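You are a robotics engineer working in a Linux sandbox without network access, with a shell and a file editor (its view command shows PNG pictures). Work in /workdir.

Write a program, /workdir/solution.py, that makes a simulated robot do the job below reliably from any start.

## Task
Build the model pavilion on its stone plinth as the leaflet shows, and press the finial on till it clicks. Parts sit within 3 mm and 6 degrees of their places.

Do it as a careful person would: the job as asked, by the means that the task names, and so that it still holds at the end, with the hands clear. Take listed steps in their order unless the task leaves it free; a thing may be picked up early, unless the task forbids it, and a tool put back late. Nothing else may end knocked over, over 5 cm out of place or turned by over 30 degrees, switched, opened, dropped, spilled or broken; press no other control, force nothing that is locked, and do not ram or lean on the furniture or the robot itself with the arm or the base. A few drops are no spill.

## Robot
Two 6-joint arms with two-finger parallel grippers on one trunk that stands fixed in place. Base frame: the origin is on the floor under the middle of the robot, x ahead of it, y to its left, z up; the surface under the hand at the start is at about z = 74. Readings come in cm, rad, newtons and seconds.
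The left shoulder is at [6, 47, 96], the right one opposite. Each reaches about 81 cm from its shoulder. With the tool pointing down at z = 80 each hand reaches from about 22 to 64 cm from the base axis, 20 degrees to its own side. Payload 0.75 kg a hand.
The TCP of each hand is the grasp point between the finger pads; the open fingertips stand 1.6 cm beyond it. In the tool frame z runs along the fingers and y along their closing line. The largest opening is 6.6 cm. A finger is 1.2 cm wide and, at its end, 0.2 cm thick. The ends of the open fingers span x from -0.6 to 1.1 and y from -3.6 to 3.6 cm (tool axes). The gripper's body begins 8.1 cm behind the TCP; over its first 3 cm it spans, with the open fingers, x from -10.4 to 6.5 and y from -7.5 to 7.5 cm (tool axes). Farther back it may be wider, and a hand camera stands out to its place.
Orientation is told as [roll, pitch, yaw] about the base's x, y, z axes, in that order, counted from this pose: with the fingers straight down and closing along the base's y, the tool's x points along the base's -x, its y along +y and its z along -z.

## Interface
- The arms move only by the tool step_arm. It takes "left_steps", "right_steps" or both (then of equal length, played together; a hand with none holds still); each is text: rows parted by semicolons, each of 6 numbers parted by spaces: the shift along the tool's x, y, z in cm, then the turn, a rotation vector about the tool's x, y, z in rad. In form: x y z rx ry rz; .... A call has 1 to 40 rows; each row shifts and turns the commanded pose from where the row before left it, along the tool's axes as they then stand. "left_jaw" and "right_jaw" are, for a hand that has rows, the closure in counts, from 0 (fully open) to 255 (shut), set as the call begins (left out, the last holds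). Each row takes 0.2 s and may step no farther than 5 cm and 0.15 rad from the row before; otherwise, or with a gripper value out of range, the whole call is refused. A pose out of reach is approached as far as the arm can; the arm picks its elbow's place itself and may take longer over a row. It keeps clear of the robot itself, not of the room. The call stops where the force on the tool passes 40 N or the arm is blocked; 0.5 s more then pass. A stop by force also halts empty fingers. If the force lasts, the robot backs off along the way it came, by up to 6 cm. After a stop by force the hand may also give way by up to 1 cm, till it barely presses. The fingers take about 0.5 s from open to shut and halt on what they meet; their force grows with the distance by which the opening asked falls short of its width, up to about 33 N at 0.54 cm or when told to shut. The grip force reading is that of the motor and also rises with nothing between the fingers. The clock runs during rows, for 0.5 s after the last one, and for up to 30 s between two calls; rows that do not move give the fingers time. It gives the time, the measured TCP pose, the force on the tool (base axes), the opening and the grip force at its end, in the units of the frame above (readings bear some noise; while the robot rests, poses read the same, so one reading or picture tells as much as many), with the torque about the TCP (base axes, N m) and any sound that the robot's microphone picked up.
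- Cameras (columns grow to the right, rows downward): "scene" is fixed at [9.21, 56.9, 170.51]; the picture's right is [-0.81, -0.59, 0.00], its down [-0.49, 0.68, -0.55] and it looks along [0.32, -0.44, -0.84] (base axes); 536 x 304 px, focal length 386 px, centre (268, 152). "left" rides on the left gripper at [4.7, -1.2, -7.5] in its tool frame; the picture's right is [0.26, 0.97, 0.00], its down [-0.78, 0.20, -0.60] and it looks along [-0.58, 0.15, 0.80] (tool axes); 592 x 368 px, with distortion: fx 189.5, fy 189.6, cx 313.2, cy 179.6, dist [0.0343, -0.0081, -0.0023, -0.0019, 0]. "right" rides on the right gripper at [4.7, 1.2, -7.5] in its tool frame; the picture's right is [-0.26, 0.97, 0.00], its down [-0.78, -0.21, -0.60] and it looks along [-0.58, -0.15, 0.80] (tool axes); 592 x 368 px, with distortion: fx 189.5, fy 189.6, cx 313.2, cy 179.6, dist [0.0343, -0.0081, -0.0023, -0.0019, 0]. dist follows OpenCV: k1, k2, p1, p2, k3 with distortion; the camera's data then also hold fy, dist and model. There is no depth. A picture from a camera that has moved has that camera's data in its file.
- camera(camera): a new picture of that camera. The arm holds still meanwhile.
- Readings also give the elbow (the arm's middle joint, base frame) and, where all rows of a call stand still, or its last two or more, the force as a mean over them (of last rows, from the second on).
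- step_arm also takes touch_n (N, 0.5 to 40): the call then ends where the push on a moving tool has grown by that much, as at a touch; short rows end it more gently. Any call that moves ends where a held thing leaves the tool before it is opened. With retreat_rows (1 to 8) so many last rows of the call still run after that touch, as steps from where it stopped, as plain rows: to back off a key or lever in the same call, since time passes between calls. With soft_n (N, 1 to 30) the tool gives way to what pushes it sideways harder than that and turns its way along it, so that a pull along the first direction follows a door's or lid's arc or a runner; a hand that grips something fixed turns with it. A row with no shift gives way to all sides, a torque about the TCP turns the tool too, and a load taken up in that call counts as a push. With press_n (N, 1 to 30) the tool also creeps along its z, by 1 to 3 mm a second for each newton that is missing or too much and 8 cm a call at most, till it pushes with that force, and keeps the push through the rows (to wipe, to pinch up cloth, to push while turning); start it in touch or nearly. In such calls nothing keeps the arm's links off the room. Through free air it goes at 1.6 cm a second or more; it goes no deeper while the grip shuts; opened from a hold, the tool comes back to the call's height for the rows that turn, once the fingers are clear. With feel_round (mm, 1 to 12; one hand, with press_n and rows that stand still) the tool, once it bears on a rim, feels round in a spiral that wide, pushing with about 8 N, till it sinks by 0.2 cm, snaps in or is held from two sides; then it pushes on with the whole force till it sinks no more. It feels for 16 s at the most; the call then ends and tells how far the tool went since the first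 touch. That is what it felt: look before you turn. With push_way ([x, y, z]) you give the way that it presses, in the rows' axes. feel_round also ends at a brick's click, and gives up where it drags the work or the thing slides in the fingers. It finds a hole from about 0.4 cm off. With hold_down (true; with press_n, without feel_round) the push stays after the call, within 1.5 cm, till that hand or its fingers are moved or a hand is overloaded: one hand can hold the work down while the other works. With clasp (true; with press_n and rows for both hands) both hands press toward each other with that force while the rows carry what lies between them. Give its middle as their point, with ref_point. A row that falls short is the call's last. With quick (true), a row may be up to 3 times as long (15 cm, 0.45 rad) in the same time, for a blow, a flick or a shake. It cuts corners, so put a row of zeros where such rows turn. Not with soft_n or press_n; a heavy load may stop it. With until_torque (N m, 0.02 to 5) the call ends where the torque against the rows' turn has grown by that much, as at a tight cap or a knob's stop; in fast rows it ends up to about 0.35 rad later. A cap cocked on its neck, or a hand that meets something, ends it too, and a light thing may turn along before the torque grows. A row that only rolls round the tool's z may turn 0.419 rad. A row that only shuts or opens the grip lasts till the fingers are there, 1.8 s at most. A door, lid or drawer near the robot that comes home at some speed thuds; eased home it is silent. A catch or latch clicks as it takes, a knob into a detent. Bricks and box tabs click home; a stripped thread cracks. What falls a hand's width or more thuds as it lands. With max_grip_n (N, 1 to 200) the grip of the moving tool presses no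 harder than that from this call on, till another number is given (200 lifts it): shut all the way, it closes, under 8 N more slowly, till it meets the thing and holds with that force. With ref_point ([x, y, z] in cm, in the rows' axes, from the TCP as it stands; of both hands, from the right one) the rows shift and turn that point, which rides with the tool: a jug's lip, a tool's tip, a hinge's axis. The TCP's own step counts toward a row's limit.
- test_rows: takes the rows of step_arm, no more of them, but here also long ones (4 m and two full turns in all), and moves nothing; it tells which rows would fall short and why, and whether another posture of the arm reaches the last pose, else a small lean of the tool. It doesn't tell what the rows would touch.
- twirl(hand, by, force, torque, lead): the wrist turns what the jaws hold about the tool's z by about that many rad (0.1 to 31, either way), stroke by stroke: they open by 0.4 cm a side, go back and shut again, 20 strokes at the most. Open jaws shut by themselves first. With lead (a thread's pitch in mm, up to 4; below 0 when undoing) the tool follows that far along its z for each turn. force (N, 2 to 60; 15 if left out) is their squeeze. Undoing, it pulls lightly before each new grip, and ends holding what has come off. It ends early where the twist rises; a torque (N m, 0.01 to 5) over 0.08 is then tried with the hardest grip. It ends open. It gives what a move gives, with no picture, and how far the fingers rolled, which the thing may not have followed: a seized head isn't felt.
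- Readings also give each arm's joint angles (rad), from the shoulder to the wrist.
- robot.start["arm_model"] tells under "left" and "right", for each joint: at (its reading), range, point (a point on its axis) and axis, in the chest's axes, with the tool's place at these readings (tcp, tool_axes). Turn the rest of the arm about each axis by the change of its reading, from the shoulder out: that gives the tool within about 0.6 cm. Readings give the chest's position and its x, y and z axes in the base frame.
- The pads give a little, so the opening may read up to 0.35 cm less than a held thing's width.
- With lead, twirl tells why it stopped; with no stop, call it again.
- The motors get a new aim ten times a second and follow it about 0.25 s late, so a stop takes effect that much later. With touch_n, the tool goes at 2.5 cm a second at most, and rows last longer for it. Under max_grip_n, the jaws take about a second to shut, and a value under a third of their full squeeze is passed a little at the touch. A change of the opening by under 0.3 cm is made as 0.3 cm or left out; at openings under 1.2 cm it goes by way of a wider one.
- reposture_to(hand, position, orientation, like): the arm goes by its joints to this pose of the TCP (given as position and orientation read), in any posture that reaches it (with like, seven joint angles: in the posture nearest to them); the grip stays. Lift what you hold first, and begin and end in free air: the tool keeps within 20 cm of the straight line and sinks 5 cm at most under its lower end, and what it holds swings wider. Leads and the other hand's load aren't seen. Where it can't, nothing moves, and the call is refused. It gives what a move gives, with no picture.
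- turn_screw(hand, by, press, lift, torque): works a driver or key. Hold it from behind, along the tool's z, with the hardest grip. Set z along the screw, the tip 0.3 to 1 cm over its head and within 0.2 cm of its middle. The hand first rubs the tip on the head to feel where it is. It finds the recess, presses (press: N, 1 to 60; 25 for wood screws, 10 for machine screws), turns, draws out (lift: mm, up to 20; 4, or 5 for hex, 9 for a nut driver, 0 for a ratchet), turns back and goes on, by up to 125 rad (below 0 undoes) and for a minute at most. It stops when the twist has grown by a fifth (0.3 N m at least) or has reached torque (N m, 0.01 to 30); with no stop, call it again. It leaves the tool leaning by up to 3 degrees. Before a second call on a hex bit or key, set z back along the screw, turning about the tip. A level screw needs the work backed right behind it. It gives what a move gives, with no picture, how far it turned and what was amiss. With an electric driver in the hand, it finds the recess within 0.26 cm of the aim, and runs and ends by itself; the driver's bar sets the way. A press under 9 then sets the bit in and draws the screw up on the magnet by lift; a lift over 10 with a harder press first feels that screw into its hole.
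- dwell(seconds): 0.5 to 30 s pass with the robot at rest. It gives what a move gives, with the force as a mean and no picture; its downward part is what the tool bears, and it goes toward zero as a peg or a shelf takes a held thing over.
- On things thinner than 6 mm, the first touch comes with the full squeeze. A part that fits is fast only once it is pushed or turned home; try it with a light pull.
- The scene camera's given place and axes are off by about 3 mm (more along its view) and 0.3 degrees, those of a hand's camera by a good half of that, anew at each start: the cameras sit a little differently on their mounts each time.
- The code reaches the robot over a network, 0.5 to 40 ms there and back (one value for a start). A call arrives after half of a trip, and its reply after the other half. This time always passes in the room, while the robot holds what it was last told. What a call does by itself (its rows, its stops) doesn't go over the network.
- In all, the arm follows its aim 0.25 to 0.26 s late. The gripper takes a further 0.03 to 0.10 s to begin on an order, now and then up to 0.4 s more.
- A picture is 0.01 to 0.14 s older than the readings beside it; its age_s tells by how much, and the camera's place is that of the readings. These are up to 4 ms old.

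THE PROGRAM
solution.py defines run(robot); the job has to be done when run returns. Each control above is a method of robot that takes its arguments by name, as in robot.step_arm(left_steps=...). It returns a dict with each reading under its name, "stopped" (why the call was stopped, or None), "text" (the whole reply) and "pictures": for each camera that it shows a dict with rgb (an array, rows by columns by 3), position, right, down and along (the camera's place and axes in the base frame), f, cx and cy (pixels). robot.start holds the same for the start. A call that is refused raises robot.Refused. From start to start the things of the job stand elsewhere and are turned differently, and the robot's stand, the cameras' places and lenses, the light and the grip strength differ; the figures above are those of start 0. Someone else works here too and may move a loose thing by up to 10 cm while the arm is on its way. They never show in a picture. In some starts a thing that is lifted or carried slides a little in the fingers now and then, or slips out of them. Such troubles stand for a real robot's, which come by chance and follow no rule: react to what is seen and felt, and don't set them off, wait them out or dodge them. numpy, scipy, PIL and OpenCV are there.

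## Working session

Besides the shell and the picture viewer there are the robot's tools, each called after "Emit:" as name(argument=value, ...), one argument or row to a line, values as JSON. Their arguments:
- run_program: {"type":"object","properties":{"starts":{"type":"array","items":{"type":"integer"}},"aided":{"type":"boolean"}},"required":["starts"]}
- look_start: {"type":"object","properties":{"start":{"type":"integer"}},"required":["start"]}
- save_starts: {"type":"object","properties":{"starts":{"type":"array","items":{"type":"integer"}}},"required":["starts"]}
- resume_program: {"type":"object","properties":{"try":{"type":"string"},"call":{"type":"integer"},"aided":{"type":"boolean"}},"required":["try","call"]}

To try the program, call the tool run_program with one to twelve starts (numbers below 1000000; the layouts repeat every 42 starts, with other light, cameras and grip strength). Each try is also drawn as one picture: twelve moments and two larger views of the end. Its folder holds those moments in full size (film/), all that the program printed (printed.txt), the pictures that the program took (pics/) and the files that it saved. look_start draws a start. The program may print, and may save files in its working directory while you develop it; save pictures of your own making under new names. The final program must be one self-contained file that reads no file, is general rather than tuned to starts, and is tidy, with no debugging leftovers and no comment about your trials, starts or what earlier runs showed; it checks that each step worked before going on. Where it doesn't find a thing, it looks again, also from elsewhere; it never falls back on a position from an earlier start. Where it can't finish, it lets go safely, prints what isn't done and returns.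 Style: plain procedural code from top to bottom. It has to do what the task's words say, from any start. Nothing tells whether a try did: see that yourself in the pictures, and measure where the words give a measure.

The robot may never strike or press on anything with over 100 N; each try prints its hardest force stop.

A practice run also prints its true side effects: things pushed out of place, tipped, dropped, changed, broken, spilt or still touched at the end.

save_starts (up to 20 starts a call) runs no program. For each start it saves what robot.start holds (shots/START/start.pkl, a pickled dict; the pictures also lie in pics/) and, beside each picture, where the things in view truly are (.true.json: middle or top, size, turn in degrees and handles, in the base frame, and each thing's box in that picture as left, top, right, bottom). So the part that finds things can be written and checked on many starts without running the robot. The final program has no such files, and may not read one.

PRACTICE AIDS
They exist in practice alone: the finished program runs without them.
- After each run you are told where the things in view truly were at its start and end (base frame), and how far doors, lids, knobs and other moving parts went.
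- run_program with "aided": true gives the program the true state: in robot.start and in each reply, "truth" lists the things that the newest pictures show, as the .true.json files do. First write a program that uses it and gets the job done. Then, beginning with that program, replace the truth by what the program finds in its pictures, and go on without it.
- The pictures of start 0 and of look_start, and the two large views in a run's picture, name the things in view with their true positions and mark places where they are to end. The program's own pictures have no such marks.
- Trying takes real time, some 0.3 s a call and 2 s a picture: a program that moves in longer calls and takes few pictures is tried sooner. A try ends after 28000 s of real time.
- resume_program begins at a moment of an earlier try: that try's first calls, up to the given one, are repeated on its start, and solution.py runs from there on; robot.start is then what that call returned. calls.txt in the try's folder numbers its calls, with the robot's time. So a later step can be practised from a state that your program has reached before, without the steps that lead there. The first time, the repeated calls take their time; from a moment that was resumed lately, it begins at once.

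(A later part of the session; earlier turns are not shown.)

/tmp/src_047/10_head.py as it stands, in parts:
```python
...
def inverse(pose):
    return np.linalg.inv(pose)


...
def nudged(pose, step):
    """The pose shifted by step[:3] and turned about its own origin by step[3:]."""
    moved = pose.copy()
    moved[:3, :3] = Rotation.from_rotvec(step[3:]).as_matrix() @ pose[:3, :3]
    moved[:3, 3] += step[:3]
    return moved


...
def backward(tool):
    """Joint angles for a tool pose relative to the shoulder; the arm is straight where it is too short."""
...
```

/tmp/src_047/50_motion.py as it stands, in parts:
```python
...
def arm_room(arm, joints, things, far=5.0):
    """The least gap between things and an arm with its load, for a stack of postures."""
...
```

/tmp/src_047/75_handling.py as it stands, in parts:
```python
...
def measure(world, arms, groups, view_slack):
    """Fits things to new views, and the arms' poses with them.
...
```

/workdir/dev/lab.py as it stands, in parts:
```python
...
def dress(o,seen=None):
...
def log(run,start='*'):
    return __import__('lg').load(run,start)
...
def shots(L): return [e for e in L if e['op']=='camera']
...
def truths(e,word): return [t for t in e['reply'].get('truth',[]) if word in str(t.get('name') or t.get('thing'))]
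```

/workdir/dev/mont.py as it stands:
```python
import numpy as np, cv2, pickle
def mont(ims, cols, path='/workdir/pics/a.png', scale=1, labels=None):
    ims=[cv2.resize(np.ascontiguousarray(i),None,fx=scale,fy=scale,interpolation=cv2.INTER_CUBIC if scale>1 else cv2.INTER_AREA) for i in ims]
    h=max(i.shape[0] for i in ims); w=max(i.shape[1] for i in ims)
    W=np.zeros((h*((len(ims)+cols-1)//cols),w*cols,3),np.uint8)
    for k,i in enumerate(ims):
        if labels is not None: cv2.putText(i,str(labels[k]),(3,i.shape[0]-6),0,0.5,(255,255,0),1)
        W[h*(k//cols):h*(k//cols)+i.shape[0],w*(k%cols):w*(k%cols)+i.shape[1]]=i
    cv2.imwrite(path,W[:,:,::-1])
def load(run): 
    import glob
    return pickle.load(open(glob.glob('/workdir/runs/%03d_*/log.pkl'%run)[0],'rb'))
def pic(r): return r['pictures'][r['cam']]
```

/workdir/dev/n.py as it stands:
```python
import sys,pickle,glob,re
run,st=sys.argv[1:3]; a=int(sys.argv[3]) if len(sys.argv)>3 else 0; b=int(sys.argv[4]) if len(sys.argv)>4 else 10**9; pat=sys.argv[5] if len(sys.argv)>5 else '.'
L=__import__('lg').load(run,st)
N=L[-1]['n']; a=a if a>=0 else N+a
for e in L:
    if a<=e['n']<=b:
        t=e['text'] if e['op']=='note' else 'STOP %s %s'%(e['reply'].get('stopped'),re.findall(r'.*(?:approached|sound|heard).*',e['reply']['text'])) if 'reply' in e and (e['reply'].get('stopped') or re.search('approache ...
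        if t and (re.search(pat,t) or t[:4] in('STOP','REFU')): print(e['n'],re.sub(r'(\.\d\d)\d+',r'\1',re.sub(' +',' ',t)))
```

View /workdir/runs/047_start177/film.png

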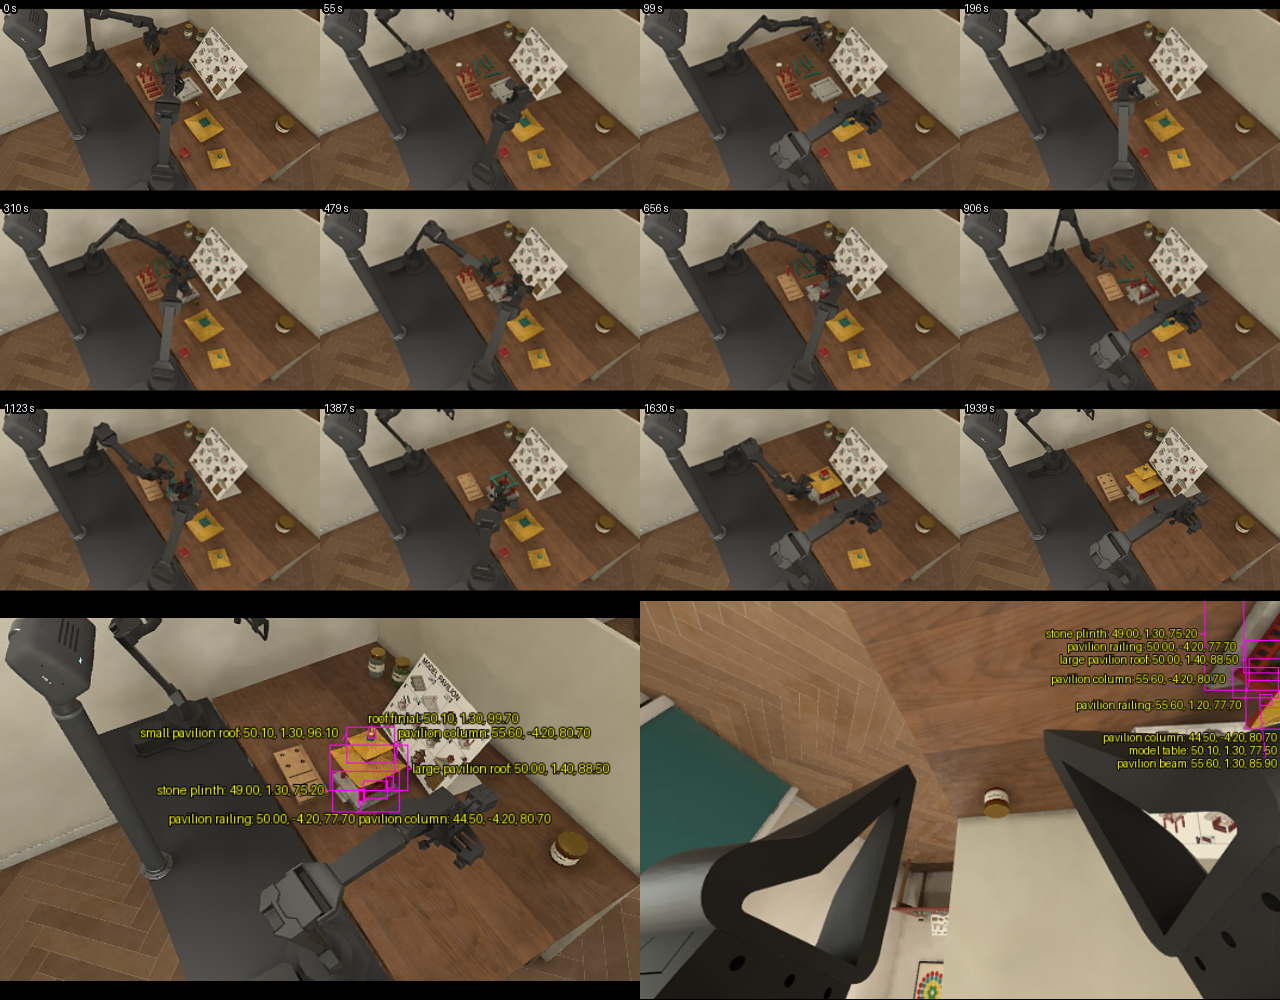

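```bash
cd /workdir/dev; cat ax3.py; cat ax4.py; python3 ax3.py 047 > /dev/null; python3 ax4.py 047; cat > /tmp/r.py <<'EOF'
exec(open('lab.py').read())
L=log('047',177)
for e in shots(L)[-7:]:
    print(e['n'],[(t['middle'] if 'middle' in t else t) for t in truths(e,'railing')])
EOF
python3 /tmp/r.py
```

```text
"""true offsets (mm, base axes) of the upper parts from the plinth's axis, by stage"""
import sys,glob,re,numpy as np,lg,collections,pickle,os
np.set_printoptions(precision=1,suppress=True,linewidth=200)
A=collections.defaultdict(dict)
for run in map(int,sys.argv[1:]):
  for d in sorted(glob.glob('/workdir/runs/%03d_start*'%run)):
    st=re.search(r'start(\d+)',d)[1]; f='/tmp/ax3_%d_%s.pkl'%(run,st)
    if not os.path.exists(f):
        L=lg.load(run,st); S=[]
        for e in L:
            if e['op']=='camera': S.append(e['reply'].get('truth') or [])
            if e['op']=='note':
                m=re.match(r'(insert|pick_up)\S+ (?:plan\(\S+ )?\w+ ([a-z ]+)@',e['text'])
                if m: S.append(m[1]+' '+m[2])
        pickle.dump(S,open(f,'wb'))
    S=pickle.load(open(f,'rb')); stage=None; P=Tb=None
    for s in S:
        if isinstance(s,str): stage=s; continue
        for t in s:
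            if t['name']=='stone plinth': P=t
            if t['name']=='model table': Tb=t
        if not P or not stage: continue
        y=np.radians(P['yaw']); c=np.array(P['centre'][:2])+1.1*np.array([-np.sin(y),np.cos(y)])
        if Tb: c=(c+Tb['centre'][:2])/2
        for t in s:
            o=10*(t['centre'][:2]-c); n=t['name']
            if n in('pavilion beam','pavilion column'):
                if abs(t['centre'][2]-(85.9 if 'beam' in n else 80.7))>.15: continue
                r=np.linalg.norm(o); o=2*(r-(55 if 'beam' in n else 77.8))*o/r; key=(run,st,round(np.arctan2(*(t['centre'][:2]-c))*2))
            else: key=(run,st)
            if np.linalg.norm(o)<8 and stage.startswith('insert') and t['centre'][2]>80: A[stage,n][key]=o
for k,v in A.items():
    v=np.array(list(v.values())); print('%-18s %-22s'%k,len(v),v.mean(0),v.std(0))
"""per run: true offsets (mm, base axes) by stage"""
import sys,glob,re,numpy as np,collections,pickle,os
np.set_printoptions(precision=1,suppress=True,linewidth=200)
for run in map(int,sys.argv[1:]):
  for d in sorted(glob.glob('/workdir/runs/%03d_start*'%run)):
    st=re.search(r'start(\d+)',d)[1]; f='/tmp/ax3_%d_%s.pkl'%(run,st)
    if not os.path.exists(f): continue
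    A={}
    S=pickle.load(open(f,'rb')); stage=None; P=Tb=None
    for s in S:
        if isinstance(s,str): stage=s; continue
        for t in s:
            if t['name']=='stone plinth': P=t
            if t['name']=='model table': Tb=t
        if not P or not stage: continue
        y=np.radians(P['yaw']); c=np.array(P['centre'][:2])+1.1*np.array([-np.sin(y),np.cos(y)])
        if Tb: c=(c+Tb['centre'][:2])/2
        for t in s:
            o=10*(t['centre'][:2]-c); n=t['name']
            if np.linalg.norm(o)<8 and stage.startswith('insert') and t['centre'][2]>80: A[stage[7:9],n]=o
    if not A: continue
    f=lambda o:'%+.1f,%+.1f'%tuple(o) if o is not None else '    -    '
    print(run,'%2s'%st,c.round(0),'%4d'%P['yaw'],*[n[:5]+' '+' '.join(f(A.get((s,n))) for s in ss) for n,ss in(('large pavilion roof',('la','sm','fi')),('pavilion lantern',('la','sm','fi')),('small pavilion roof',('sm','fi')))],'%.1f'%np.linalg.norm(A.get(('fi','small pavilion roof'),0)),sep=' | ')
47 | 169 | [46. -2.] |  -79 | large +1.1,+1.0 +1.1,+1.0 +1.1,+1.0 | pavil +1.1,-0.0 +1.1,+1.0 +2.1,+1.0 | small +1.1,+1.0 +2.1,+1.0 | 2.3
47 | 170 | [47. -1.] |  -88 | large +0.0,+0.8 +0.0,+0.8 +0.0,+1.8 | pavil -1.0,+0.8 -1.0,+0.8 +0.0,+1.8 | small +0.0,-0.2 +1.0,+1.8 | 2.1
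47 | 177 | [50.  1.] |  -90 | large -1.0,+1.0 -1.0,+1.0 -1.0,+1.0 | pavil -1.0,+0.0 -1.0,+0.0 +0.0,+1.0 | small -1.0,+0.0 +0.0,+0.0 | 0.0
47 | 178 | [ 53. -10.] |  -88 | large +0.0,-0.7 +0.0,-0.7 +0.0,-0.7 | pavil +0.0,-0.7 +1.0,-0.7 +1.0,-0.7 | small +1.0,-0.7 +1.0,+0.3 | 1.0
47 | 181 | [51.  2.] |  -79 | large -0.4,-0.0 -0.4,-0.0 -0.4,-0.0 | pavil -0.4,-0.0 +0.6,-0.0 -0.4,-0.0 | small +0.6,-0.0 -0.4,-1.0 | 1.1
47 | 184 | [48. -6.] |    6 | large -0.9,-0.5 -0.9,-0.5 -0.9,-0.5 | pavil +0.1,-0.5 +0.1,-0.5 +0.1,-0.5 | small +0.1,-0.5 +0.1,+0.5 | 0.5
47 | 186 | [51.  8.] |   95 | large -0.5,-1.0 -0.5,-1.0 +0.5,-1.0 | pavil +0.5,-1.0 +0.5,-0.0 +0.5,-0.0 | small +0.5,-0.0 +0.5,-0.0 | 0.5
47 | 187 | [ 55. -14.] |   -4 | large +1.1,+0.0 +1.1,+0.0 +1.1,+0.0 | pavil +1.1,+0.0 +1.1,+1.0 +1.1,+0.0 | small +1.1,+1.0 +2.1,+1.0 | 2.3
47 | 188 | [47. -7.] |   87 | large +1.0,+0.2 +1.0,+0.2 +1.0,+0.2 | pavil -0.0,+0.2 -0.0,+0.2 +1.0,+0.2 | small -0.0,-0.8 -0.0,+0.2 | 0.2
47 | 189 | [ 47. -11.] | -154 | large +0.1,-0.6 +0.1,-0.6 +0.1,-0.6 | pavil +0.1,+0.4 +0.1,-0.6 +1.1,+0.4 | small +1.1,-0.6 +1.1,+0.4 | 1.2
47 | 194 | [52. -2.] |   -6 | large -1.6,-0.5 -1.6,-0.5 -1.6,-0.5 | pavil -1.6,-0.5 -1.6,-0.5 -1.6,-0.5 | small -1.6,-0.5 -1.6,-0.5 | 1.6
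47 | 205 | [28. -4.] | -101 | large -0.9,-1.0 -0.9,-1.0 +0.1,-1.0 | pavil +0.1,-1.0 +0.1,+0.0 +0.1,+0.0 | small +0.1,+0.0 +0.1,+0.0 | 0.1
1249 [{'name': 'pavilion railing', 'centre': [55.6, 1.2, 77.7], 'size': [8.4, 0.6, 4.2], 'yaw': 90.0, 'tilt': 0, 'foot_top_z': [75.6, 79.8]}, {'name': 'pavilion railing', 'centre': [50.0, 6.8, 77.7], 'size': [8.4, 0.6, 4.2], 'yaw': 0.0, 'tilt': 0, 'foot_top_z': [75.6, 79.8]}, {'name': 'pavilion railing', 'centre': [50.0, -4.2, 77.7], 'size': [8.4, 0.6, 4.2], 'yaw': 0.0, 'tilt': 0, 'foot_top_z': [75.6, 79.8]}]
1254 [{'name': 'pavilion railing', 'centre': [55.6, 1.2, 77.7], 'size': [8.4, 0.6, 4.2], 'yaw': 90.0, 'tilt': 0, 'foot_top_z': [75.6, 79.8]}, {'name': 'pavilion railing', 'centre': [50.0, 6.8, 77.7], 'size': [8.4, 0.6, 4.2], 'yaw': 0.0, 'tilt': 0, 'foot_top_z': [75.6, 79.8]}, {'name': 'pavilion railing', 'centre': [50.0, -4.2, 77.7], 'size': [8.4, 0.6, 4.2], 'yaw': 0.0, 'tilt': 0, 'foot_top_z': [75.6, 79.8]}]
1257 [{'name': 'pavilion railing', 'centre': [55.6, 1.2, 77.7], 'size': [8.4, 0.6, 4.2], 'yaw': 90.0, 'tilt': 0, 'foot_top_z': [75.6, 79.8]}, {'name': 'pavilion railing', 'centre': [50.0, 6.8, 77.7], 'size': [8.4, 0.6, 4.2], 'yaw': 0.0, 'tilt': 0, 'foot_top_z': [75.6, 79.8]}, {'name': 'pavilion railing', 'centre': [50.0, -4.2, 77.7], 'size': [8.4, 0.6, 4.2], 'yaw': 0.0, 'tilt': 0, 'foot_top_z': [75.6, 79.8]}]
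1260 [{'name': 'pavilion railing', 'centre': [55.6, 1.2, 77.7], 'size': [8.4, 0.6, 4.2], 'yaw': 90.0, 'tilt': 0, 'foot_top_z': [75.6, 79.8]}, {'name': 'pavilion railing', 'centre': [50.0, 6.8, 77.7], 'size': [8.4, 0.6, 4.2], 'yaw': 0.0, 'tilt': 0, 'foot_top_z': [75.6, 79.8]}, {'name': 'pavilion railing', 'centre': [50.0, -4.2, 77.7], 'size': [8.4, 0.6, 4.2], 'yaw': 0.0, 'tilt': 0, 'foot_top_z': [75.6, 79.8]}]
1265 [{'name': 'pavilion railing', 'centre': [55.6, 1.2, 77.7], 'size': [8.4, 0.6, 4.2], 'yaw': 90.0, 'tilt': 0, 'foot_top_z': [75.6, 79.8]}, {'name': 'pavilion railing', 'centre': [50.0, 6.8, 77.7], 'size': [8.4, 0.6, 4.2], 'yaw': 0.0, 'tilt': 0, 'foot_top_z': [75.6, 79.8]}, {'name': 'pavilion railing', 'centre': [50.0, -4.2, 77.7], 'size': [8.4, 0.6, 4.2], 'yaw': 0.0, 'tilt': 0, 'foot_top_z': [75.6, 79.8]}]
1268 [{'name': 'pavilion railing', 'centre': [55.6, 1.2, 77.7], 'size': [8.4, 0.6, 4.2], 'yaw': 90.0, 'tilt': 0, 'foot_top_z': [75.6, 79.8]}, {'name': 'pavilion railing', 'centre': [50.0, 6.8, 77.7], 'size': [8.4, 0.6, 4.2], 'yaw': 0.0, 'tilt': 0, 'foot_top_z': [75.6, 79.8]}, {'name': 'pavilion railing', 'centre': [50.0, -4.2, 77.7], 'size': [8.4, 0.6, 4.2], 'yaw': 0.0, 'tilt': 0, 'foot_top_z': [75.6, 79.8]}]
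1272 [{'name': 'pavilion railing', 'centre': [55.6, 1.2, 77.7], 'size': [8.4, 0.6, 4.2], 'yaw': 90.0, 'tilt': 0, 'foot_top_z': [75.6, 79.8]}, {'name': 'pavilion railing', 'centre': [50.0, 6.8, 77.7], 'size': [8.4, 0.6, 4.2], 'yaw': 0.0, 'tilt': 0, 'foot_top_z': [75.6, 79.8]}, {'name': 'pavilion railing', 'centre': [50.0, -4.2, 77.7], 'size': [8.4, 0.6, 4.2], 'yaw': 0.0, 'tilt': 0, 'foot_top_z': [75.6, 79.8]}]
```

```bash
cd /workdir/dev; python3 n.py 047 188 66 222 '^(?!.*(lower |trial|glide\[.*True))' | cut -c1-170
```

```text
66 survey[0] -> True 18.3s
66 plan_for[66] [1] -> plan(1.12 left table@[59. 8.6 74. ]) 0.2s
66 plan_for[66] [3] -> plan(0.53 left railing@[37. 7. 75.]) 0.3s
66 plan_for[66] [2] -> plan(0.36 left railing@[37.5 11.5 75. ]) 0.2s
66 plan_for[66] [1] -> plan(2.16 left railing@[38. 15.9 75. ]) 1.8s
66 plan_for[66] [4] -> plan(0.81 left column@[35.7 21.4 74.5]) 1.5s
66 plan_for[66] [3] -> plan(0.38 left column@[36.3 27. 74.5]) 1.1s
66 plan_for[66] [2] -> plan(2.37 left column@[41.9 26.4 74.5]) 2.2s
66 plan_for[66] [1] -> plan(1.11 left column@[41.3 20.8 74.5]) 0.5s
66 plan_for[66] [4] -> plan(2.53 left beam@[51.8 16. 74. ]) 2.2s
66 plan_for[66] [3] -> plan(1.63 left beam@[50.1 39.6 74. ]) 0.1s
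66 plan_for[66] [2] -> plan(1.28 left beam@[57.7 22.8 75.4]) 0.1s
66 plan_for[66] [1] -> plan(inf left beam@[66.3 19.3 75.4]) 0.5s
66 plan_for[66] [1] -> plan(0.29 right large roof@[ 60. -27.9 74. ]) 0.1s
66 plan_for[66] [1] -> plan(0.15 right lantern@[ 36.3 -25.2 74. ]) 0.1s
66 plan_for[66] [1] -> plan(0.21 right small roof@[ 37.8 -42.2 74. ]) 0.3s
66 plan_for[66] [1] -> plan(0.35 right finial@[ 54. -54.3 75.1]) 0.4s
66 effort[66] -> 35.26 11.6s
66 plan_for[66] [1] -> plan(0.58 left table@[59. 8.6 74. ]) 0.2s
66 plan_for[66] [3] -> plan(0.28 left railing@[37. 7. 75.]) 0.3s
66 plan_for[66] [2] -> plan(0.34 left railing@[37.5 11.5 75. ]) 0.2s
66 plan_for[66] [1] -> plan(2.16 left railing@[38. 15.9 75. ]) 0.1s
66 plan_for[66] [4] -> plan(0.51 left column@[35.7 21.4 74.5]) 1.4s
66 plan_for[66] [3] -> plan(0.38 left column@[36.3 27. 74.5]) 1.2s
66 plan_for[66] [2] -> plan(2.37 left column@[41.9 26.4 74.5]) 0.8s
66 plan_for[66] [1] -> plan(0.74 left column@[41.3 20.8 74.5]) 0.5s
66 plan_for[66] [4] -> plan(2.36 left beam@[51.8 16. 74. ]) 0.2s
66 plan_for[66] [3] -> plan(1.24 left beam@[50.1 39.6 74. ]) 0.1s
66 plan_for[66] [2] -> plan(0.95 left beam@[57.7 22.8 75.4]) 0.1s
66 plan_for[66] [1] -> plan(inf left beam@[66.3 19.3 75.4]) 0.5s
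66 plan_for[66] [1] -> plan(0.25 right large roof@[ 60. -27.9 74. ]) 0.1s
66 plan_for[66] [1] -> plan(0.16 right lantern@[ 36.3 -25.2 74. ]) 0.1s
66 plan_for[66] [1] -> plan(0.21 right small roof@[ 37.8 -42.2 74. ]) 0.3s
66 plan_for[66] [1] -> plan(0.35 right finial@[ 54. -54.3 75.1]) 0.4s
66 effort[66] -> 32.89 6.6s
66 nudge[66] table@[59. 8.6 74. ] table@ -> False 0.0s
66 plan_for[66] [1] 0.00 -> plan(1.12 left table@[59. 8.6 74. ]) 0.2s
68 travel[66] left [-0.41 0.8 1.44 -1.27 0.63 1.86] 6.60 -> True 0.0s
69 measure[68] -> [0. 1.] 0.2s
69 lose[69] table@[59. 8.6 74. ] -> None 0.0s
69 pick_up[66] plan(1.12 left table@[59. 8.6 74. ]) -> False 0.3s
71 travel[69] left [-0.02 0.74 1.55 -1.18 1.13 -2.59] 6.60 -> True 0.0s
74 travel[72] left [-1.25 0.96 0.99 1.21 1.36 -2.41] 6.60 -> True 0.1s
78 travel[75] left [-1.21 0.59 1.9 1.77 1.07 2.72] 6.60 -> True 0.0s
82 travel[79] left [ 0. -0.35 1.75 0. 1.45 0. ] -> True 0.0s
84 travel[79] right [ 0.79 0.63 1.79 2.66 0.57 -2.28] 6.60 -> True 0.0s
87 travel[85] right [ 1.27 1.02 0.91 -1.17 0.85 1.74] 6.60 -> True 0.1s
90 travel[88] right [0.56 0.73 1.42 1.17 0.46 2.72] 6.60 -> True 0.1s
91 find_in[91] [6] table@[59. 8.6 74. ] [18] 18 -> (table@[67.2 8.3 74.9] 0.79) 3.6s
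93 travel[91] right [ 0. -0.35 1.75 0. 1.45 0. ] -> True 0.0s
95 travel[91] left [-0.84 1.04 0.95 1.12 0.9 -2.85] 6.60 -> True 0.0s
98 travel[96] left [-0.41 0.75 1.58 -1.95 0.53 -2.45] 6.60 -> True 0.1s
102 travel[99] left [-0.54 0.92 1.15 -0.45 0.41 2.53] 6.60 -> True 0.1s
105 travel[103] left [ 0. -0.35 1.75 0. 1.45 0. ] -> True 0.0s
107 travel[103] right [ 0.97 1.16 0.83 -1.58 0.77 -2.47] 6.60 -> True 0.0s
110 travel[108] right [ 0.82 1.1 0.71 -0.56 0.73 1.09] 6.60 -> True 0.0s
113 travel[111] right [0.6 1.09 0.94 1.41 0.46 2.45] 6.60 -> True 0.0s
114 find_in[114] [8] table@[67.2 8.3 74.9] [18] 12 -> (table@[67.1 8.3 74.9] 0.84) 3.5s
114 seek[69] table@[67.1 8.3 74.9] -> True 8.1s
114 nudge[114] table@[67.1 8.3 74.9] table@ -> False 0.0s
114 plan_for[114] [1] 0.20 -> plan(2.61 left table@[67.1 8.3 74.9]) 0.9s
116 travel[114] right [ 0. -0.35 1.75 0. 1.45 0. ] -> True 0.0s
118 travel[114] left [-0.69 0.9 1.11 0.46 0.56 2.07] 6.60 -> True 0.0s
119 measure[118] -> [0.96 1. ] 0.1s
123 close_on[119] left table@[67.1 8.3 74.9] -> True 0.0s
125 pick_up[114] plan(2.61 left table@[66.9 8.2 77.4]) -> True 0.1s
125  move_on [ 1.02 10.28 inf]
127 travel[125] left [-1.01 0.89 0.96 0.44 0.71 -0.62] -> True 0.0s
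128 measure[127] -> [0.5 1. ] 0.2s
128  grip [ -5.70 -4.59 -0.39 2.22 -338.01 -26.82]
128 approach[125] left table@ -> False 0.2s
128 seat[125] left table@ -> None 0.2s
128  move_on [ inf 10.30 inf]
130 travel[128] left [-0.8 0.89 1.26 -1.95 0.79 -2.34] -> True 0.0s
131 measure[130] -> [0.1 1. ] 0.2s
131  grip [0. 0. 0. 0. 0. 0.]
133 travel[131] right [ 0.29 0.66 1.43 1.2 1.41 -2.17] 6.60 -> True 0.0s
135 measure[133] -> [0.46 1. 1. ] 0.3s
139 close_on[135] right table@[ 45.7 -13.4 90.3] -> True 0.0s
142 let_go[139] left 5.40 -> None 0.0s
142 hand_over[128] left -> True 1.2s
142  move_on [ inf 5.70 inf]
144 travel[142] left [ 0. -0.35 1.75 0. 1.45 0. ] -> True 0.0s
146 travel[142] right [ 1.09 0.9 1.22 -1.8 0.7 1.87] -> True 0.1s
147 measure[146] -> [0.03 1. ] 0.2s
147  grip [0. 0. 0. 0. 0. 0.]
149 travel[147] left [-0.32 0.76 1.67 -1.66 1.26 1.04] 6.60 -> True 0.0s
151 measure[149] -> [0.25 1. 1. ] 0.5s
151 hand_over[142] right -> False 1.4s
151  move_on [ inf 6.28 inf]
153 travel[151] left [ 0. -0.35 1.75 0. 1.45 0. ] -> True 0.0s
155 travel[151] right [ 1.06 0.91 1.3 -2.06 0.79 2.48] -> True 0.0s
156 measure[155] -> [0.08 1. ] 0.2s
156  grip [0. 0. 0. 0. 0. 0.]
158 travel[156] left [-0.38 0.81 1.15 -1.07 1.31 0.32] 6.60 -> True 0.0s
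160 measure[158] -> [0.25 1. 1. ] 0.5s
160 hand_over[151] right -> False 1.4s
160  move_on [ inf 6.78 inf]
162 travel[160] left [ 0. -0.35 1.75 0. 1.45 0. ] -> True 0.0s
164 travel[160] right [ 0.59 0.78 1.35 1.3 1.13 -2.2 ] -> True 0.1s
165 measure[164] -> [0.33 1. ] 0.2s
165  grip [0. 0. 0. 0. 0. 0.]
167 travel[165] left [-0.51 0.84 1.5 -1.57 1.29 -2.27] 6.60 -> True 0.0s
169 measure[167] -> [0.23 1. 1. ] 0.6s
169 hand_over[160] right -> False 1.6s
169  move_on [ inf 7.33 inf]
171 travel[169] left [ 0. -0.35 1.75 0. 1.45 0. ] -> True 0.0s
173 travel[169] right [ 0.64 0.76 1.33 1.1 1.12 -1.73] -> True 0.0s
174 measure[173] -> [0.38 1. ] 0.2s
174  grip [0. 0. 0. 0. 0. 0.]
177 travel[174] left [-1.35 0.61 1.81 1.79 0.94 2.15] 6.60 -> True 0.0s
179 measure[177] -> [0.55 1. 1. ] 0.3s
183 close_on[179] left table@[40.7 -4.9 85.2] -> True 0.0s
186 let_go[183] right 5.37 -> None 0.0s
186 hand_over[169] right -> True 1.2s
186  move_on [ 0.89 10.45 inf]
188 travel[186] right [ 0. -0.35 1.75 0. 1.45 0. ] -> True 0.0s
190 travel[186] left [-1.14 0.85 1.27 1.44 0.68 -1.8 ] -> True 0.0s
191 measure[190] -> [0.86 1. ] 0.1s
191  grip [ -1.34 0.39 3.39 -7.12 -50.38 12.56]
193 approach[186] left table@ -> True 0.1s
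195 travel[193] right [0.44 0.93 0.95 1.01 1.32 0.1 ] 6.60 -> True 0.0s
195 watch[193] left ([1] .) table@ -> True 0.7s
197 measure[195] -> [0.82 0.99 0.95] 0.2s
197  height 1.79 [-10.09 13.01 17.90 12.80 13.94 6.65]
197  insert 1 False 0. [ 1.14 16.42 -17.90 18.83 1.86 -6.65]
197  height 1.79 [-10.09 13.01 17.90 12.80 13.94 6.65]
197  height 1.79 [-10.09 13.01 17.90 12.80 13.94 6.65]
198 line_up[197] left table@ -> True 0.0s
200 measure[198] -> [0.74 0.98 0.97] 0.2s
200  height 1.38 [-0.69 0.38 13.88 0.50 -2.59 5.95]
200  insert 1 False 0. [ -0.25 0.74 -13.88 -1.35 -2.26 -5.95]
215 lower[200] left [0.06 0.06 9. ] 0.80 0.06 [0. 0.] -> None 0.1s
217 measure[215] -> [0.89 0.87 0.97] 0.2s
217  height 0.00 [ 0.26 -0.30 0.04 -9.26 9.54 -0.62]
217 insert[195] left table@ -> True 0.8s
220 let_go[217] left 5.35 -> None 0.0s
222 measure[220] -> [0.76 0.95 0.99] 0.2s
222 check[220] table@[47.2 -6.5 75.6] table@ -> None 0.2s
222 seat[186] left table@ -> None 1.8s
222  height -0.00 [ 0.43 -0.06 -0.05 10.11 -16.23 -25.18 ]
222 fill[66] table@ -> True 18.5s
222 nudge[222] railing@[38. 15.9 75. ] railing@ -> False 0.0s
222 nudge[222] railing@[37.5 11.5 75. ] railing@ -> False 0.0s
222 nudge[222] railing@[37. 7. 75.] railing@ -> False 0.0s
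222 plan_for[222] [3] 0.00 -> plan(0.53 left railing@[37. 7. 75.]) 0.3s
```

```bash
cd /workdir/dev; python3 n.py 047 181 1290 1365 '^(?!.*(trial))' | cut -c1-170
```

```text
1291 travel[1289] right [ 0.55 0.69 1.16 1.79 1.02 -1.89] -> True 0.0s
1292 measure[1291] -> [0.89 1. ] 0.1s
1292  grip [ -1.18 -0.75 3.16 -79.04 -39.58 -20.42 ]
1293 glide[1292] right 0.90 -> True 0.0s
1295 glide[1293] right 0.30 -> True 0.0s
1295 approach[1289] right finial@ -> True 0.1s
1297 travel[1295] left [-0.95 0.32 1.62 1.26 0.51 2.8 ] 6.60 -> True 0.0s
1297 watch[1295] right ([1] .) finial@ -> True 2.0s
1299 measure[1297] -> [0.65 0.64 0.52] 3.2s
1299  height 1.98 [ -2.10 -5.39 19.80 -48.91 19.56 -91.07]
1299  insert 1 False 0. [ -1.80 -5.50 -19.80 -49.93 16.79 91.07]
1299  height 1.98 [ -2.10 -5.39 19.80 -48.91 19.56 -91.07]
1299  height 1.98 [ -2.10 -5.39 19.80 -48.91 19.56 -91.07]
1301 glide[1299] right 0.30 -> True 0.0s
1301 line_up[1299] right finial@ -> True 0.0s
1303 measure[1301] -> [0.58 0.62 0.64] 2.4s
1303  height 1.49 [ -0.00 -0.59 14.91 -11.05 11.59 -19.59]
1303  insert 1 False 0. [ 0.02 -0.59 -14.91 -11.68 10.96 19.59]
1304  lower [ 0.02 -0.59 -14.91 -11.68 10.96 19.59] False 0
1305  lower [ 0.03 -0.53 -16.34 -4.11 10.55 21.52] True 0.
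1306  lower [ 0.29 -0.18 -14.83 0.19 2.73 19.41] True 0
1307  lower [ -0.01 -0.04 -12.91 -0.99 4.91 17.35] True 0
1308  lower [ -0.03 -0.06 -12.50 -1.28 5.41 17.33] True 0
1309  lower [ 0.19 -0.03 -10.67 -3.65 7.44 17.28] True 0
1310  lower [-0.09 0.01 -9.13 -4.04 9.70 18.15] True 0
1311  lower [ 0.09 0.12 -8.13 -3.96 9.54 17.13] True 0
1312  lower [ 0.43 0.16 -7.72 -3.14 8.06 19.07] True 0
1313  lower [ 0.49 0.37 -7.55 -0.66 8.06 14.16] True 1
1314  lower [ 0.52 0.25 -7.55 -1.37 7.29 14.16] True 2
1315 lower[1303] right [0.06 0.06 9. ] 0.90 0.06 [0. 0.] -> None 0.1s
1317 measure[1315] -> [0.61 0.74 0.67] 1.9s
1317  height 0.73 [ 1.49 -0.10 7.37 27.78 6.28 -31.53]
1317  insert 1 True 0. [ 1.49 -0.01 -7.37 27.36 7.91 31.53]
1317  height 0.73 [ 1.49 -0.10 7.37 27.78 6.28 -31.53]
1317  height 0.73 [ 1.49 -0.10 7.37 27.78 6.28 -31.53]
1318 glide[1317] right 0.18 -> True 0.0s
1318 line_up[1317] right finial@ -> True 0.0s
1320 measure[1318] -> [0.52 0.71 0.88] 3.8s
1320  height 1.01 [ -0.56 0.03 10.12 -59.43 25.54 -60.73]
1320  insert 1 False 0. [ -0.56 0.00 -10.12 -60.71 22.33 60.73]
1320  height 1.01 [ -0.56 0.03 10.12 -59.43 25.54 -60.73]
1320  height 1.01 [ -0.56 0.03 10.12 -59.43 25.54 -60.73]
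1321 glide[1320] right 0.18 -> True 0.0s
1321 line_up[1320] right finial@ -> True 0.0s
1323 measure[1321] -> [0.64 0.69 0.43] 4.5s
1323  height 1.31 [ 0.36 -0.04 13.14 54.69 -23.97 -16.98]
1323  insert 1 False 0. [ 0.36 -0.02 -13.14 55.99 -20.76 16.98]
1323  height 1.31 [ 0.36 -0.04 13.14 54.69 -23.97 -16.98]
1323  height 1.31 [ 0.36 -0.04 13.14 54.69 -23.97 -16.98]
1324 glide[1323] right 0.18 -> True 0.0s
1324 line_up[1323] right finial@ -> True 0.0s
1326 measure[1324] -> [0.66 0.65 0.68] 1.5s
1326  height 1.28 [ -0.03 0.18 12.88 -11.29 -24.04 114.78]
1326  insert 1 False 0. [ -0.04 0.18 -12.88 -9.88 -24.65 -114.78]
1326  height 1.28 [ -0.03 0.18 12.88 -11.29 -24.04 114.78]
1326  height 1.28 [ -0.03 0.18 12.88 -11.29 -24.04 114.78]
1328 glide[1326] right 0.18 -> True 0.0s
1328 line_up[1326] right finial@ -> True 0.0s
1330 measure[1328] -> [0.61 0.7 0.64] 1.8s
1330  height 1.12 [ 0.88 1.12 11.28 39.63 -7.60 66.68 ]
1330  insert 1 False 0. [ 0.82 1.17 -11.28 39.99 -5.39 -66.68 ]
1330  height 1.12 [ 0.88 1.12 11.28 39.63 -7.60 66.68 ]
1330  height 1.12 [ 0.88 1.12 11.28 39.63 -7.60 66.68 ]
1331 glide[1330] right 0.18 -> True 0.0s
1331 line_up[1330] right finial@ -> True 0.0s
1333 measure[1331] -> [0.73 0.73 0.67] 0.9s
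1333  height 1.30 [ -1.02 -0.32 13.05 -10.01 15.52 106.92]
1333  insert 1 False 0. [ -1. -0.38 -13.05 -10.88 14.92 -106.92]
1333  height 1.30 [ -1.02 -0.32 13.05 -10.01 15.52 106.92]
1333  height 1.30 [ -1.02 -0.32 13.05 -10.01 15.52 106.92]
1334 glide[1333] right 0.18 -> True 0.0s
1334 line_up[1333] right finial@ -> True 0.0s
1336 measure[1334] -> [0.68 0.74 0.55] 2.7s
1336  height 1.28 [ -0.4 -0.13 12.84 -14.13 -4.83 55.08 ]
1336  insert 1 False 0. [ -0.39 -0.15 -12.84 -13.81 -5.67 -55.08 ]
1337  lower [ -0.40 -0.15 -12.84 -13.81 -5.67 -55.08 ] False 0
1338  lower [ -0.31 0.31 -14.27 -7.11 -2.77 -53.98] True 0.
1339  lower [ -0.16 0.41 -14.97 -4.52 -1.27 -51.95] True 1.
1340  lower [ 0.03 0.20 -14.58 -5.08 -0.47 -52.91] True 2.
1341  lower [ -0.08 -1.25 -10.37 -9.38 2.34 -46.39] False 0
1342  lower [ -1.06 -0.62 -10.46 -12.72 7.03 -49.16] False 0.
1343  lower [ -0.09 -0.23 -11.69 -15.25 9.22 -48.83] True 0.
1344  lower [ -0.74 0.00 -10.24 -11.91 4.82 -46.29] False 0
1345  lower [ -0.77 0.43 -11.15 -11.41 1.53 -46.31] False 0.
1346  lower [ -0.49 0.63 -11.45 -11.95 2.13 -46.22] True 0.
1347  lower [ -1.17 -1.04 -7.76 -13.24 7.00 -40.68] False 0
1348  lower [ -0.14 -1.05 -5.50 -24.64 7.67 -35.71] True 0
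1349  lower [ -2.15 -1.84 -2.63 -19.51 5.21 -36.35] True 0
1350  lower [ -2.20 -1.78 -2.52 -20.40 10.79 -36.16] True 1
1351  lower [ -2.37 -1.65 -2.52 -22.19 9.53 -36.18] True 2
1352 lower[1336] right [0.06 0.06 9. ] 0.90 0.06 [0. 0.] -> None 0.1s
1354 measure[1352] -> [0.57 0.74 0.46] 3.8s
1354  height 0.18 [ 0.45 -0.01 1.80 -9.41 14.71 7.66]
1354 insert[1297] right finial@ -> True 27.0s
1355  press 4 0.01 [0. 0. 0. 0. 0. 0.]
1356  press 7 0.02 [-0.59 0.22 0. 2.39 -4.95 7.05]
1357  press 10 0.02 [-0.49 0.32 0. 5.13 -1.90 6.89]
1358  press 13 0.04 [-0.87 0.35 0. 5.27 -2.99 10.85]
1359 STOP None ['heard: snap']
1359  press 16 0.40 [-0.60 0.21 0. 7.15 -1.80 8.83]
1360 bear_on[1354] right [-0. -0. -1.] 1.20 -> None 0.0s
1362 glide[1361] right -> True 0.0s
1363 glide[1362] right -> True 0.0s
1363 let_go[1360] right 3.01 -> None 0.0s
1365 measure[1363] -> [0.62 0.7 0.9 ] 1.8s
1365 check[1363] finial@[51.2 2.2 97.9] finial@ -> None 1.8s
1365 seat[1289] right finial@ -> None 31.0s
1365 fill[1280] finial@ -> True 31.5s
```

```bash
cd /workdir/dev; cat > /tmp/r.py <<'EOF'
exec(open('lab.py').read())
L=log('047',188)
for e in shots(L):
    if 60<e['n']<200: print(e['n'],[(t['centre'],t['tilt'],t['foot_top_z']) for t in truths(e,'model table')])
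EOF
python3 /tmp/r.py; python3 show.py 047:188 table 96 99 103 119 128 131 134 135 147
```

```text
63 []
66 []
69 []
72 []
75 []
79 []
85 []
88 []
91 []
96 []
99 []
103 []
108 []
111 []
114 []
119 []
128 []
131 []
134 []
135 []
147 []
150 []
151 []
156 []
159 []
160 []
165 []
168 []
169 []
174 []
178 []
179 []
191 []
196 []
197 []
199 []
```

View /workdir/pics/a.png

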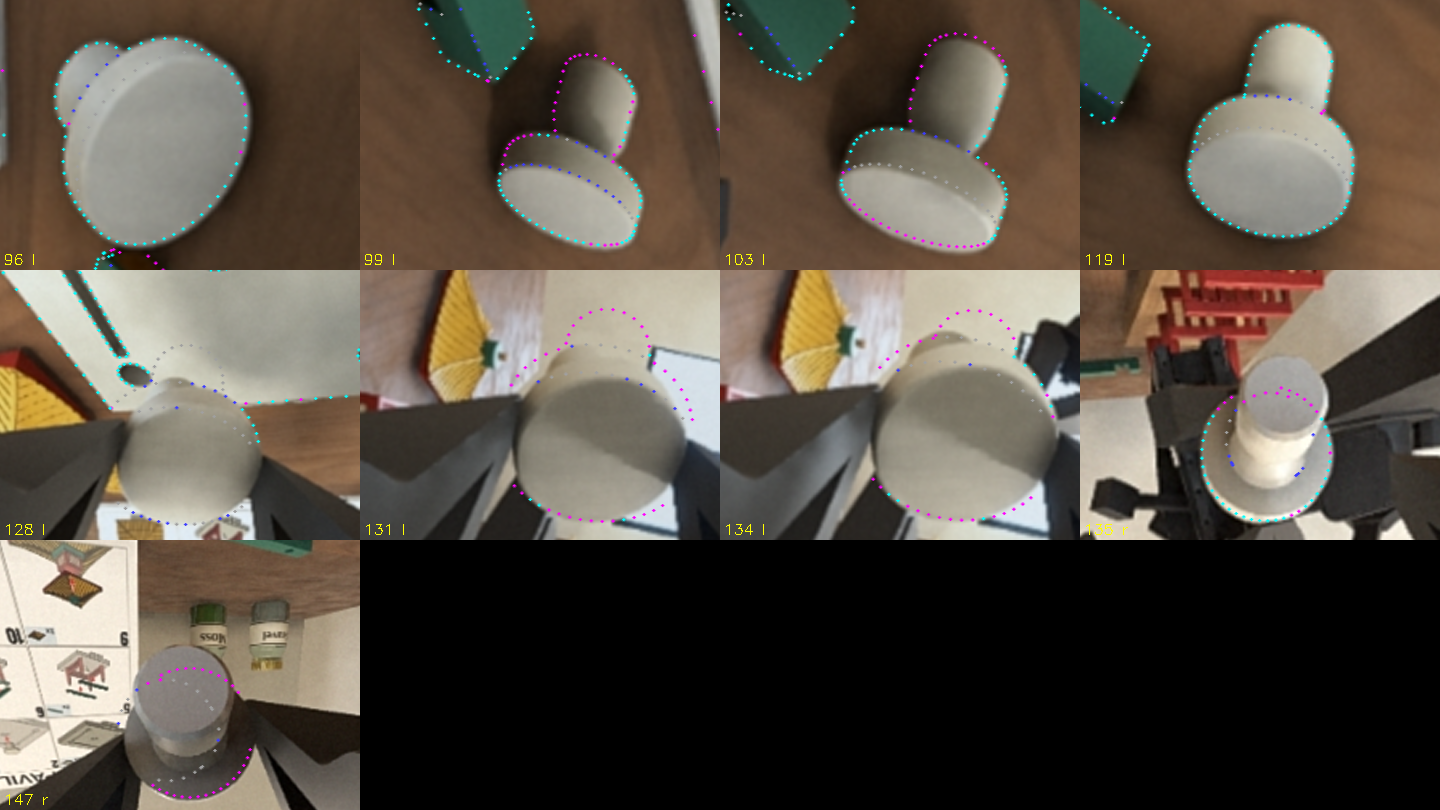

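```bash
cd /workdir/dev; cat > /tmp/r.py <<'EOF'
exec(open('lab.py').read())
L=log('047',188)
for e in shots(L):
    if e['n']<130: print(e['n'],e['kw']['camera'],[(t['centre'],t['tilt']) for t in truths(e,'model table')], len(e['reply'].get('truth',[])))
for e in L:
    if e['op'] in('step_arm','reposture_to') and e['n']<70: print(e['n'],np.round(e['reply']['left_ft_force']),np.round(e['reply']['right_ft_force']),re.findall('heard.*',e['reply']['text']))
EOF
python3 /tmp/r.py | grep -v "^[0-9]* \[.*\[\]$"; python3 show.py 047:188 full raw 54 57 60 63 66 69 72 75
```

```text
5 left [] 0
8 left [] 0
11 left [] 0
14 left [] 0
17 left [] 0
22 right [] 0
25 right [] 0
28 right [] 0
31 right [] 0
34 right [] 0
37 right [] 0
40 right [] 0
43 right [] 0
46 right [] 0
49 right [] 0
54 left [] 0
57 left [] 0
60 left [] 0
63 left [] 0
66 left [] 0
69 left [] 0
72 left [] 0
75 left [] 0
79 left [] 0
85 right [] 0
88 right [] 0
91 right [] 0
96 left [] 0
99 left [] 0
103 left [] 0
108 right [] 0
111 right [] 0
114 right [] 0
119 left [] 0
128 left [] 0
```

View /workdir/pics/a.png

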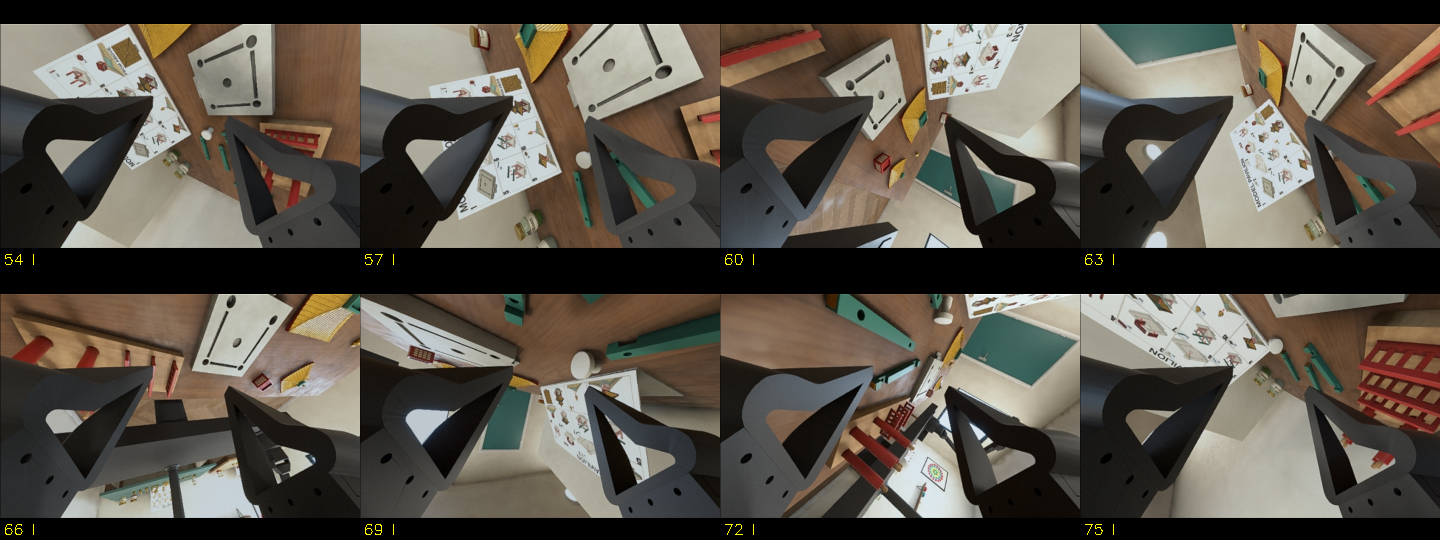

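```bash
cd /workdir/dev; cat > /tmp/r.py <<'EOF'
exec(open('lab.py').read())
L=log('047',188)
S=[e for e in shots(L) if e['n']==69][0]; w=dress(S['world']); arm=w['arms']['left']
tb=[t for t in w['things'] if t['kind']=='table']
print(tb[0]['pose'][:3,3])
for e in L:
    if e['op']=='step_arm' and 54<e['n']<70 and 'left_steps' in e['kw']:
        rows=np.array([r.split() for r in e['kw']['left_steps'].split(';')],float)
        P=[e['cmd']['left']]
        for r in rows[::-1]: P.append(P[-1]@inverse(nudged(np.eye(4),r)))
        J=backward(np.array(P[::-1]))
        print(e['n'],arm_room(arm,J,tb,20).round(1))
EOF
python3 /tmp/r.py
```

```text
[59.007  8.576 74.   ]
56 [20.  20.  20.  20.  20.  20.  20.  20.  20.  20.  20.  19.  17.9 17.4 17.4 17.4]
59 [17.4 17.3 18.1 18.7 18.5 18.4 18.3 18.3 18.3 18.4 18.4 18.6 18.7 19.  19.2 19.4 20.  20.  20.  20.  20.  20.  20.  20.  20.  20.  20.  20.  20.  20.  20.  20. ]
62 [20. 20. 20. 20. 20. 20. 20. 20. 20. 20. 20. 20. 20. 20. 20. 20. 20. 20. 20. 20. 20. 20. 20. 20. 20. 20. 20. 20. 20. 20. 20. 20.]
65 [20.  20.  20.  20.  20.  20.  20.  20.  20.  20.  20.  20.  20.  20.  20.  20.  20.  20.  20.  20.  20.  20.  20.  19.4 17.9 16.8 16.3 16.2 16.2 16.2]
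68 [16.2 16.1 15.4 14.5 13.8 13.1 12.4 11.8 11.1 10.5  9.8  9.1  8.3  7.5  6.5  5.5  5.   4.9  4.7  4.7  4.7]
```

```bash
cd /workdir/dev; cat lg.py | head -30; cat n.py; ls /tmp/*.pkl | head -3; ls /tmp | grep -v pkl | head -50
```

```text
import glob,pickle
def load(run,st):
    d='/workdir/runs/%03d_start%s/'%(int(run),st); parts=sorted(glob.glob(d+'log.part*')) or [d+'log.pkl']
    return pickle.loads(b''.join(open(p,'rb').read() for p in parts))
import sys,pickle,glob,re
run,st=sys.argv[1:3]; a=int(sys.argv[3]) if len(sys.argv)>3 else 0; b=int(sys.argv[4]) if len(sys.argv)>4 else 10**9; pat=sys.argv[5] if len(sys.argv)>5 else '.'
L=__import__('lg').load(run,st)
N=L[-1]['n']; a=a if a>=0 else N+a
for e in L:
    if a<=e['n']<=b:
        t=e['text'] if e['op']=='note' else 'STOP %s %s'%(e['reply'].get('stopped'),re.findall(r'.*(?:approached|sound|heard).*',e['reply']['text'])) if 'reply' in e and (e['reply'].get('stopped') or re.search('approached|sound|heard',e['reply']['text'])) else 'REFUSED '+e['op'] if 'kw' in e and 'reply' not in e else ''
        if t and (re.search(pat,t) or t[:4] in('STOP','REFU')): print(e['n'],re.sub(r'(\.\d\d)\d+',r'\1',re.sub(' +',' ',t)))
/tmp/ax3_33_19.pkl
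/tmp/ax3_33_20.pkl
/tmp/ax3_33_21.pkl
a.py
a.txt
a1
a2
b.py
b.txt
bash_jobs.1000
bash_tool_8d33a4bb-ec23-4f8a-bdee-fbd90c90c7cb
d1.txt
e.py
f1.txt
f2.txt
far.py
feas_031.txt
line_io_timeout_responses
lo1.txt
lo2.txt
now.py
o1
o2
oa.txt
ob.txt
old.py
p1.py
p2.py
p3.py
p4.py
p5.py
q.py
r.py
ra.txt
rb.txt
src_028
src_030
src_034
src_035
src_036
src_037
src_039
src_041
src_045
src_046
src_047
t.py
t1
t1.txt
t2
t2.txt
```

```bash
cd /workdir/dev; mkdir -p /tmp/notes; for d in /workdir/runs/04[1-7]_start*; do b=$(basename $d); r=${b%%_*}; s=${b##*start}; [ -f /tmp/notes/$b.txt ] || python3 n.py $r $s > /tmp/notes/$b.txt 2>/dev/null; done; cat > /tmp/r.py <<'EOF'
import glob,re,numpy as np
for f in sorted(glob.glob('/tmp/notes/*.txt')):
    L=open(f).read().splitlines()
    for i,l in enumerate(L):
        m=re.match(r'(\d+)  grip \[(.*)\]',l)
        if m:
            v=np.array(m[2].split(),float)/[10,10,10,250,250,250]
            if np.linalg.norm(v)>0.85:
                k=[x for x in L[i:i+12] if '@' in x]
                print(f[11:-4],m[1],L[i-1].split('->')[1][:8],v.round(2),re.search(r'(\w+)@',k[0])[1] if k else '', '| next', [x.split('->')[1][:7] for x in L[i:i+40] if ' measure[' in x][:2])
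EOF
python3 /tmp/r.py
```

```text
041_start102 596  [0.84 1 [ 0.97 -0.   -0.45  0.01  0.11 -0.02] column | next [' [0.9 0', ' [0.91 ']
041_start97 590  [0.83 1 [-0.27  0.02  0.81 -0.02 -0.19  0.  ] column | next [' [0.84 ', ' [0.83 ']
042_start134 926  [0.86 1 [ 0.14 -0.03 -0.   -0.22  0.01 -0.85] roof | next [' [0.85 ', ' [0.77 ']
045_start140 213  [0.68 1 [-0.36  0.16  0.5  -0.12 -0.58  0.17] railing | next [' [0.77 ', ' [0.69 ']
045_start158 731  [0.83 1 [ 1.4  -0.17  1.55  0.07  1.1   0.06]  | next [' [0.3 1', ' [0.91 ']
046_start161 1097  [0.68 1 [ 0.59  0.08  0.41 -0.11  0.77  0.02] lantern | next [' [0.64 ', ' [0.56 ']
046_start163 1093  [0.65 1 [ 0.1   0.06 -0.15 -0.05  0.89 -0.02] lantern | next [' [0.76 ', ' [0.7 0']
046_start165 356  [0.66 1 [-0.2   0.14  0.84 -0.07 -0.31  0.04] column | next [' [0.76 ', ' [0.64 ']
047_start169 1103  [0.8 1. [ 0.06  0.01 -0.1  -0.43 -0.03 -0.78] roof | next [' [0.67 ', ' [0.67 ']
047_start170 703  [0.54 1 [ 0.78  0.04  0.83 -0.02  0.59 -0.05] beam | next [' [0.71 ', ' [0.91 ']
047_start186 1201  [0.84 1 [-0.09 -0.84  0.02 -0.05  0.03 -1.34] finial | next [' [0.91 ', ' [0.71 ']
047_start188 128  [0.5 1. [-0.57 -0.46 -0.04  0.01 -1.35 -0.11] table | next [' [0.1 1', ' [0.46 ']
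```

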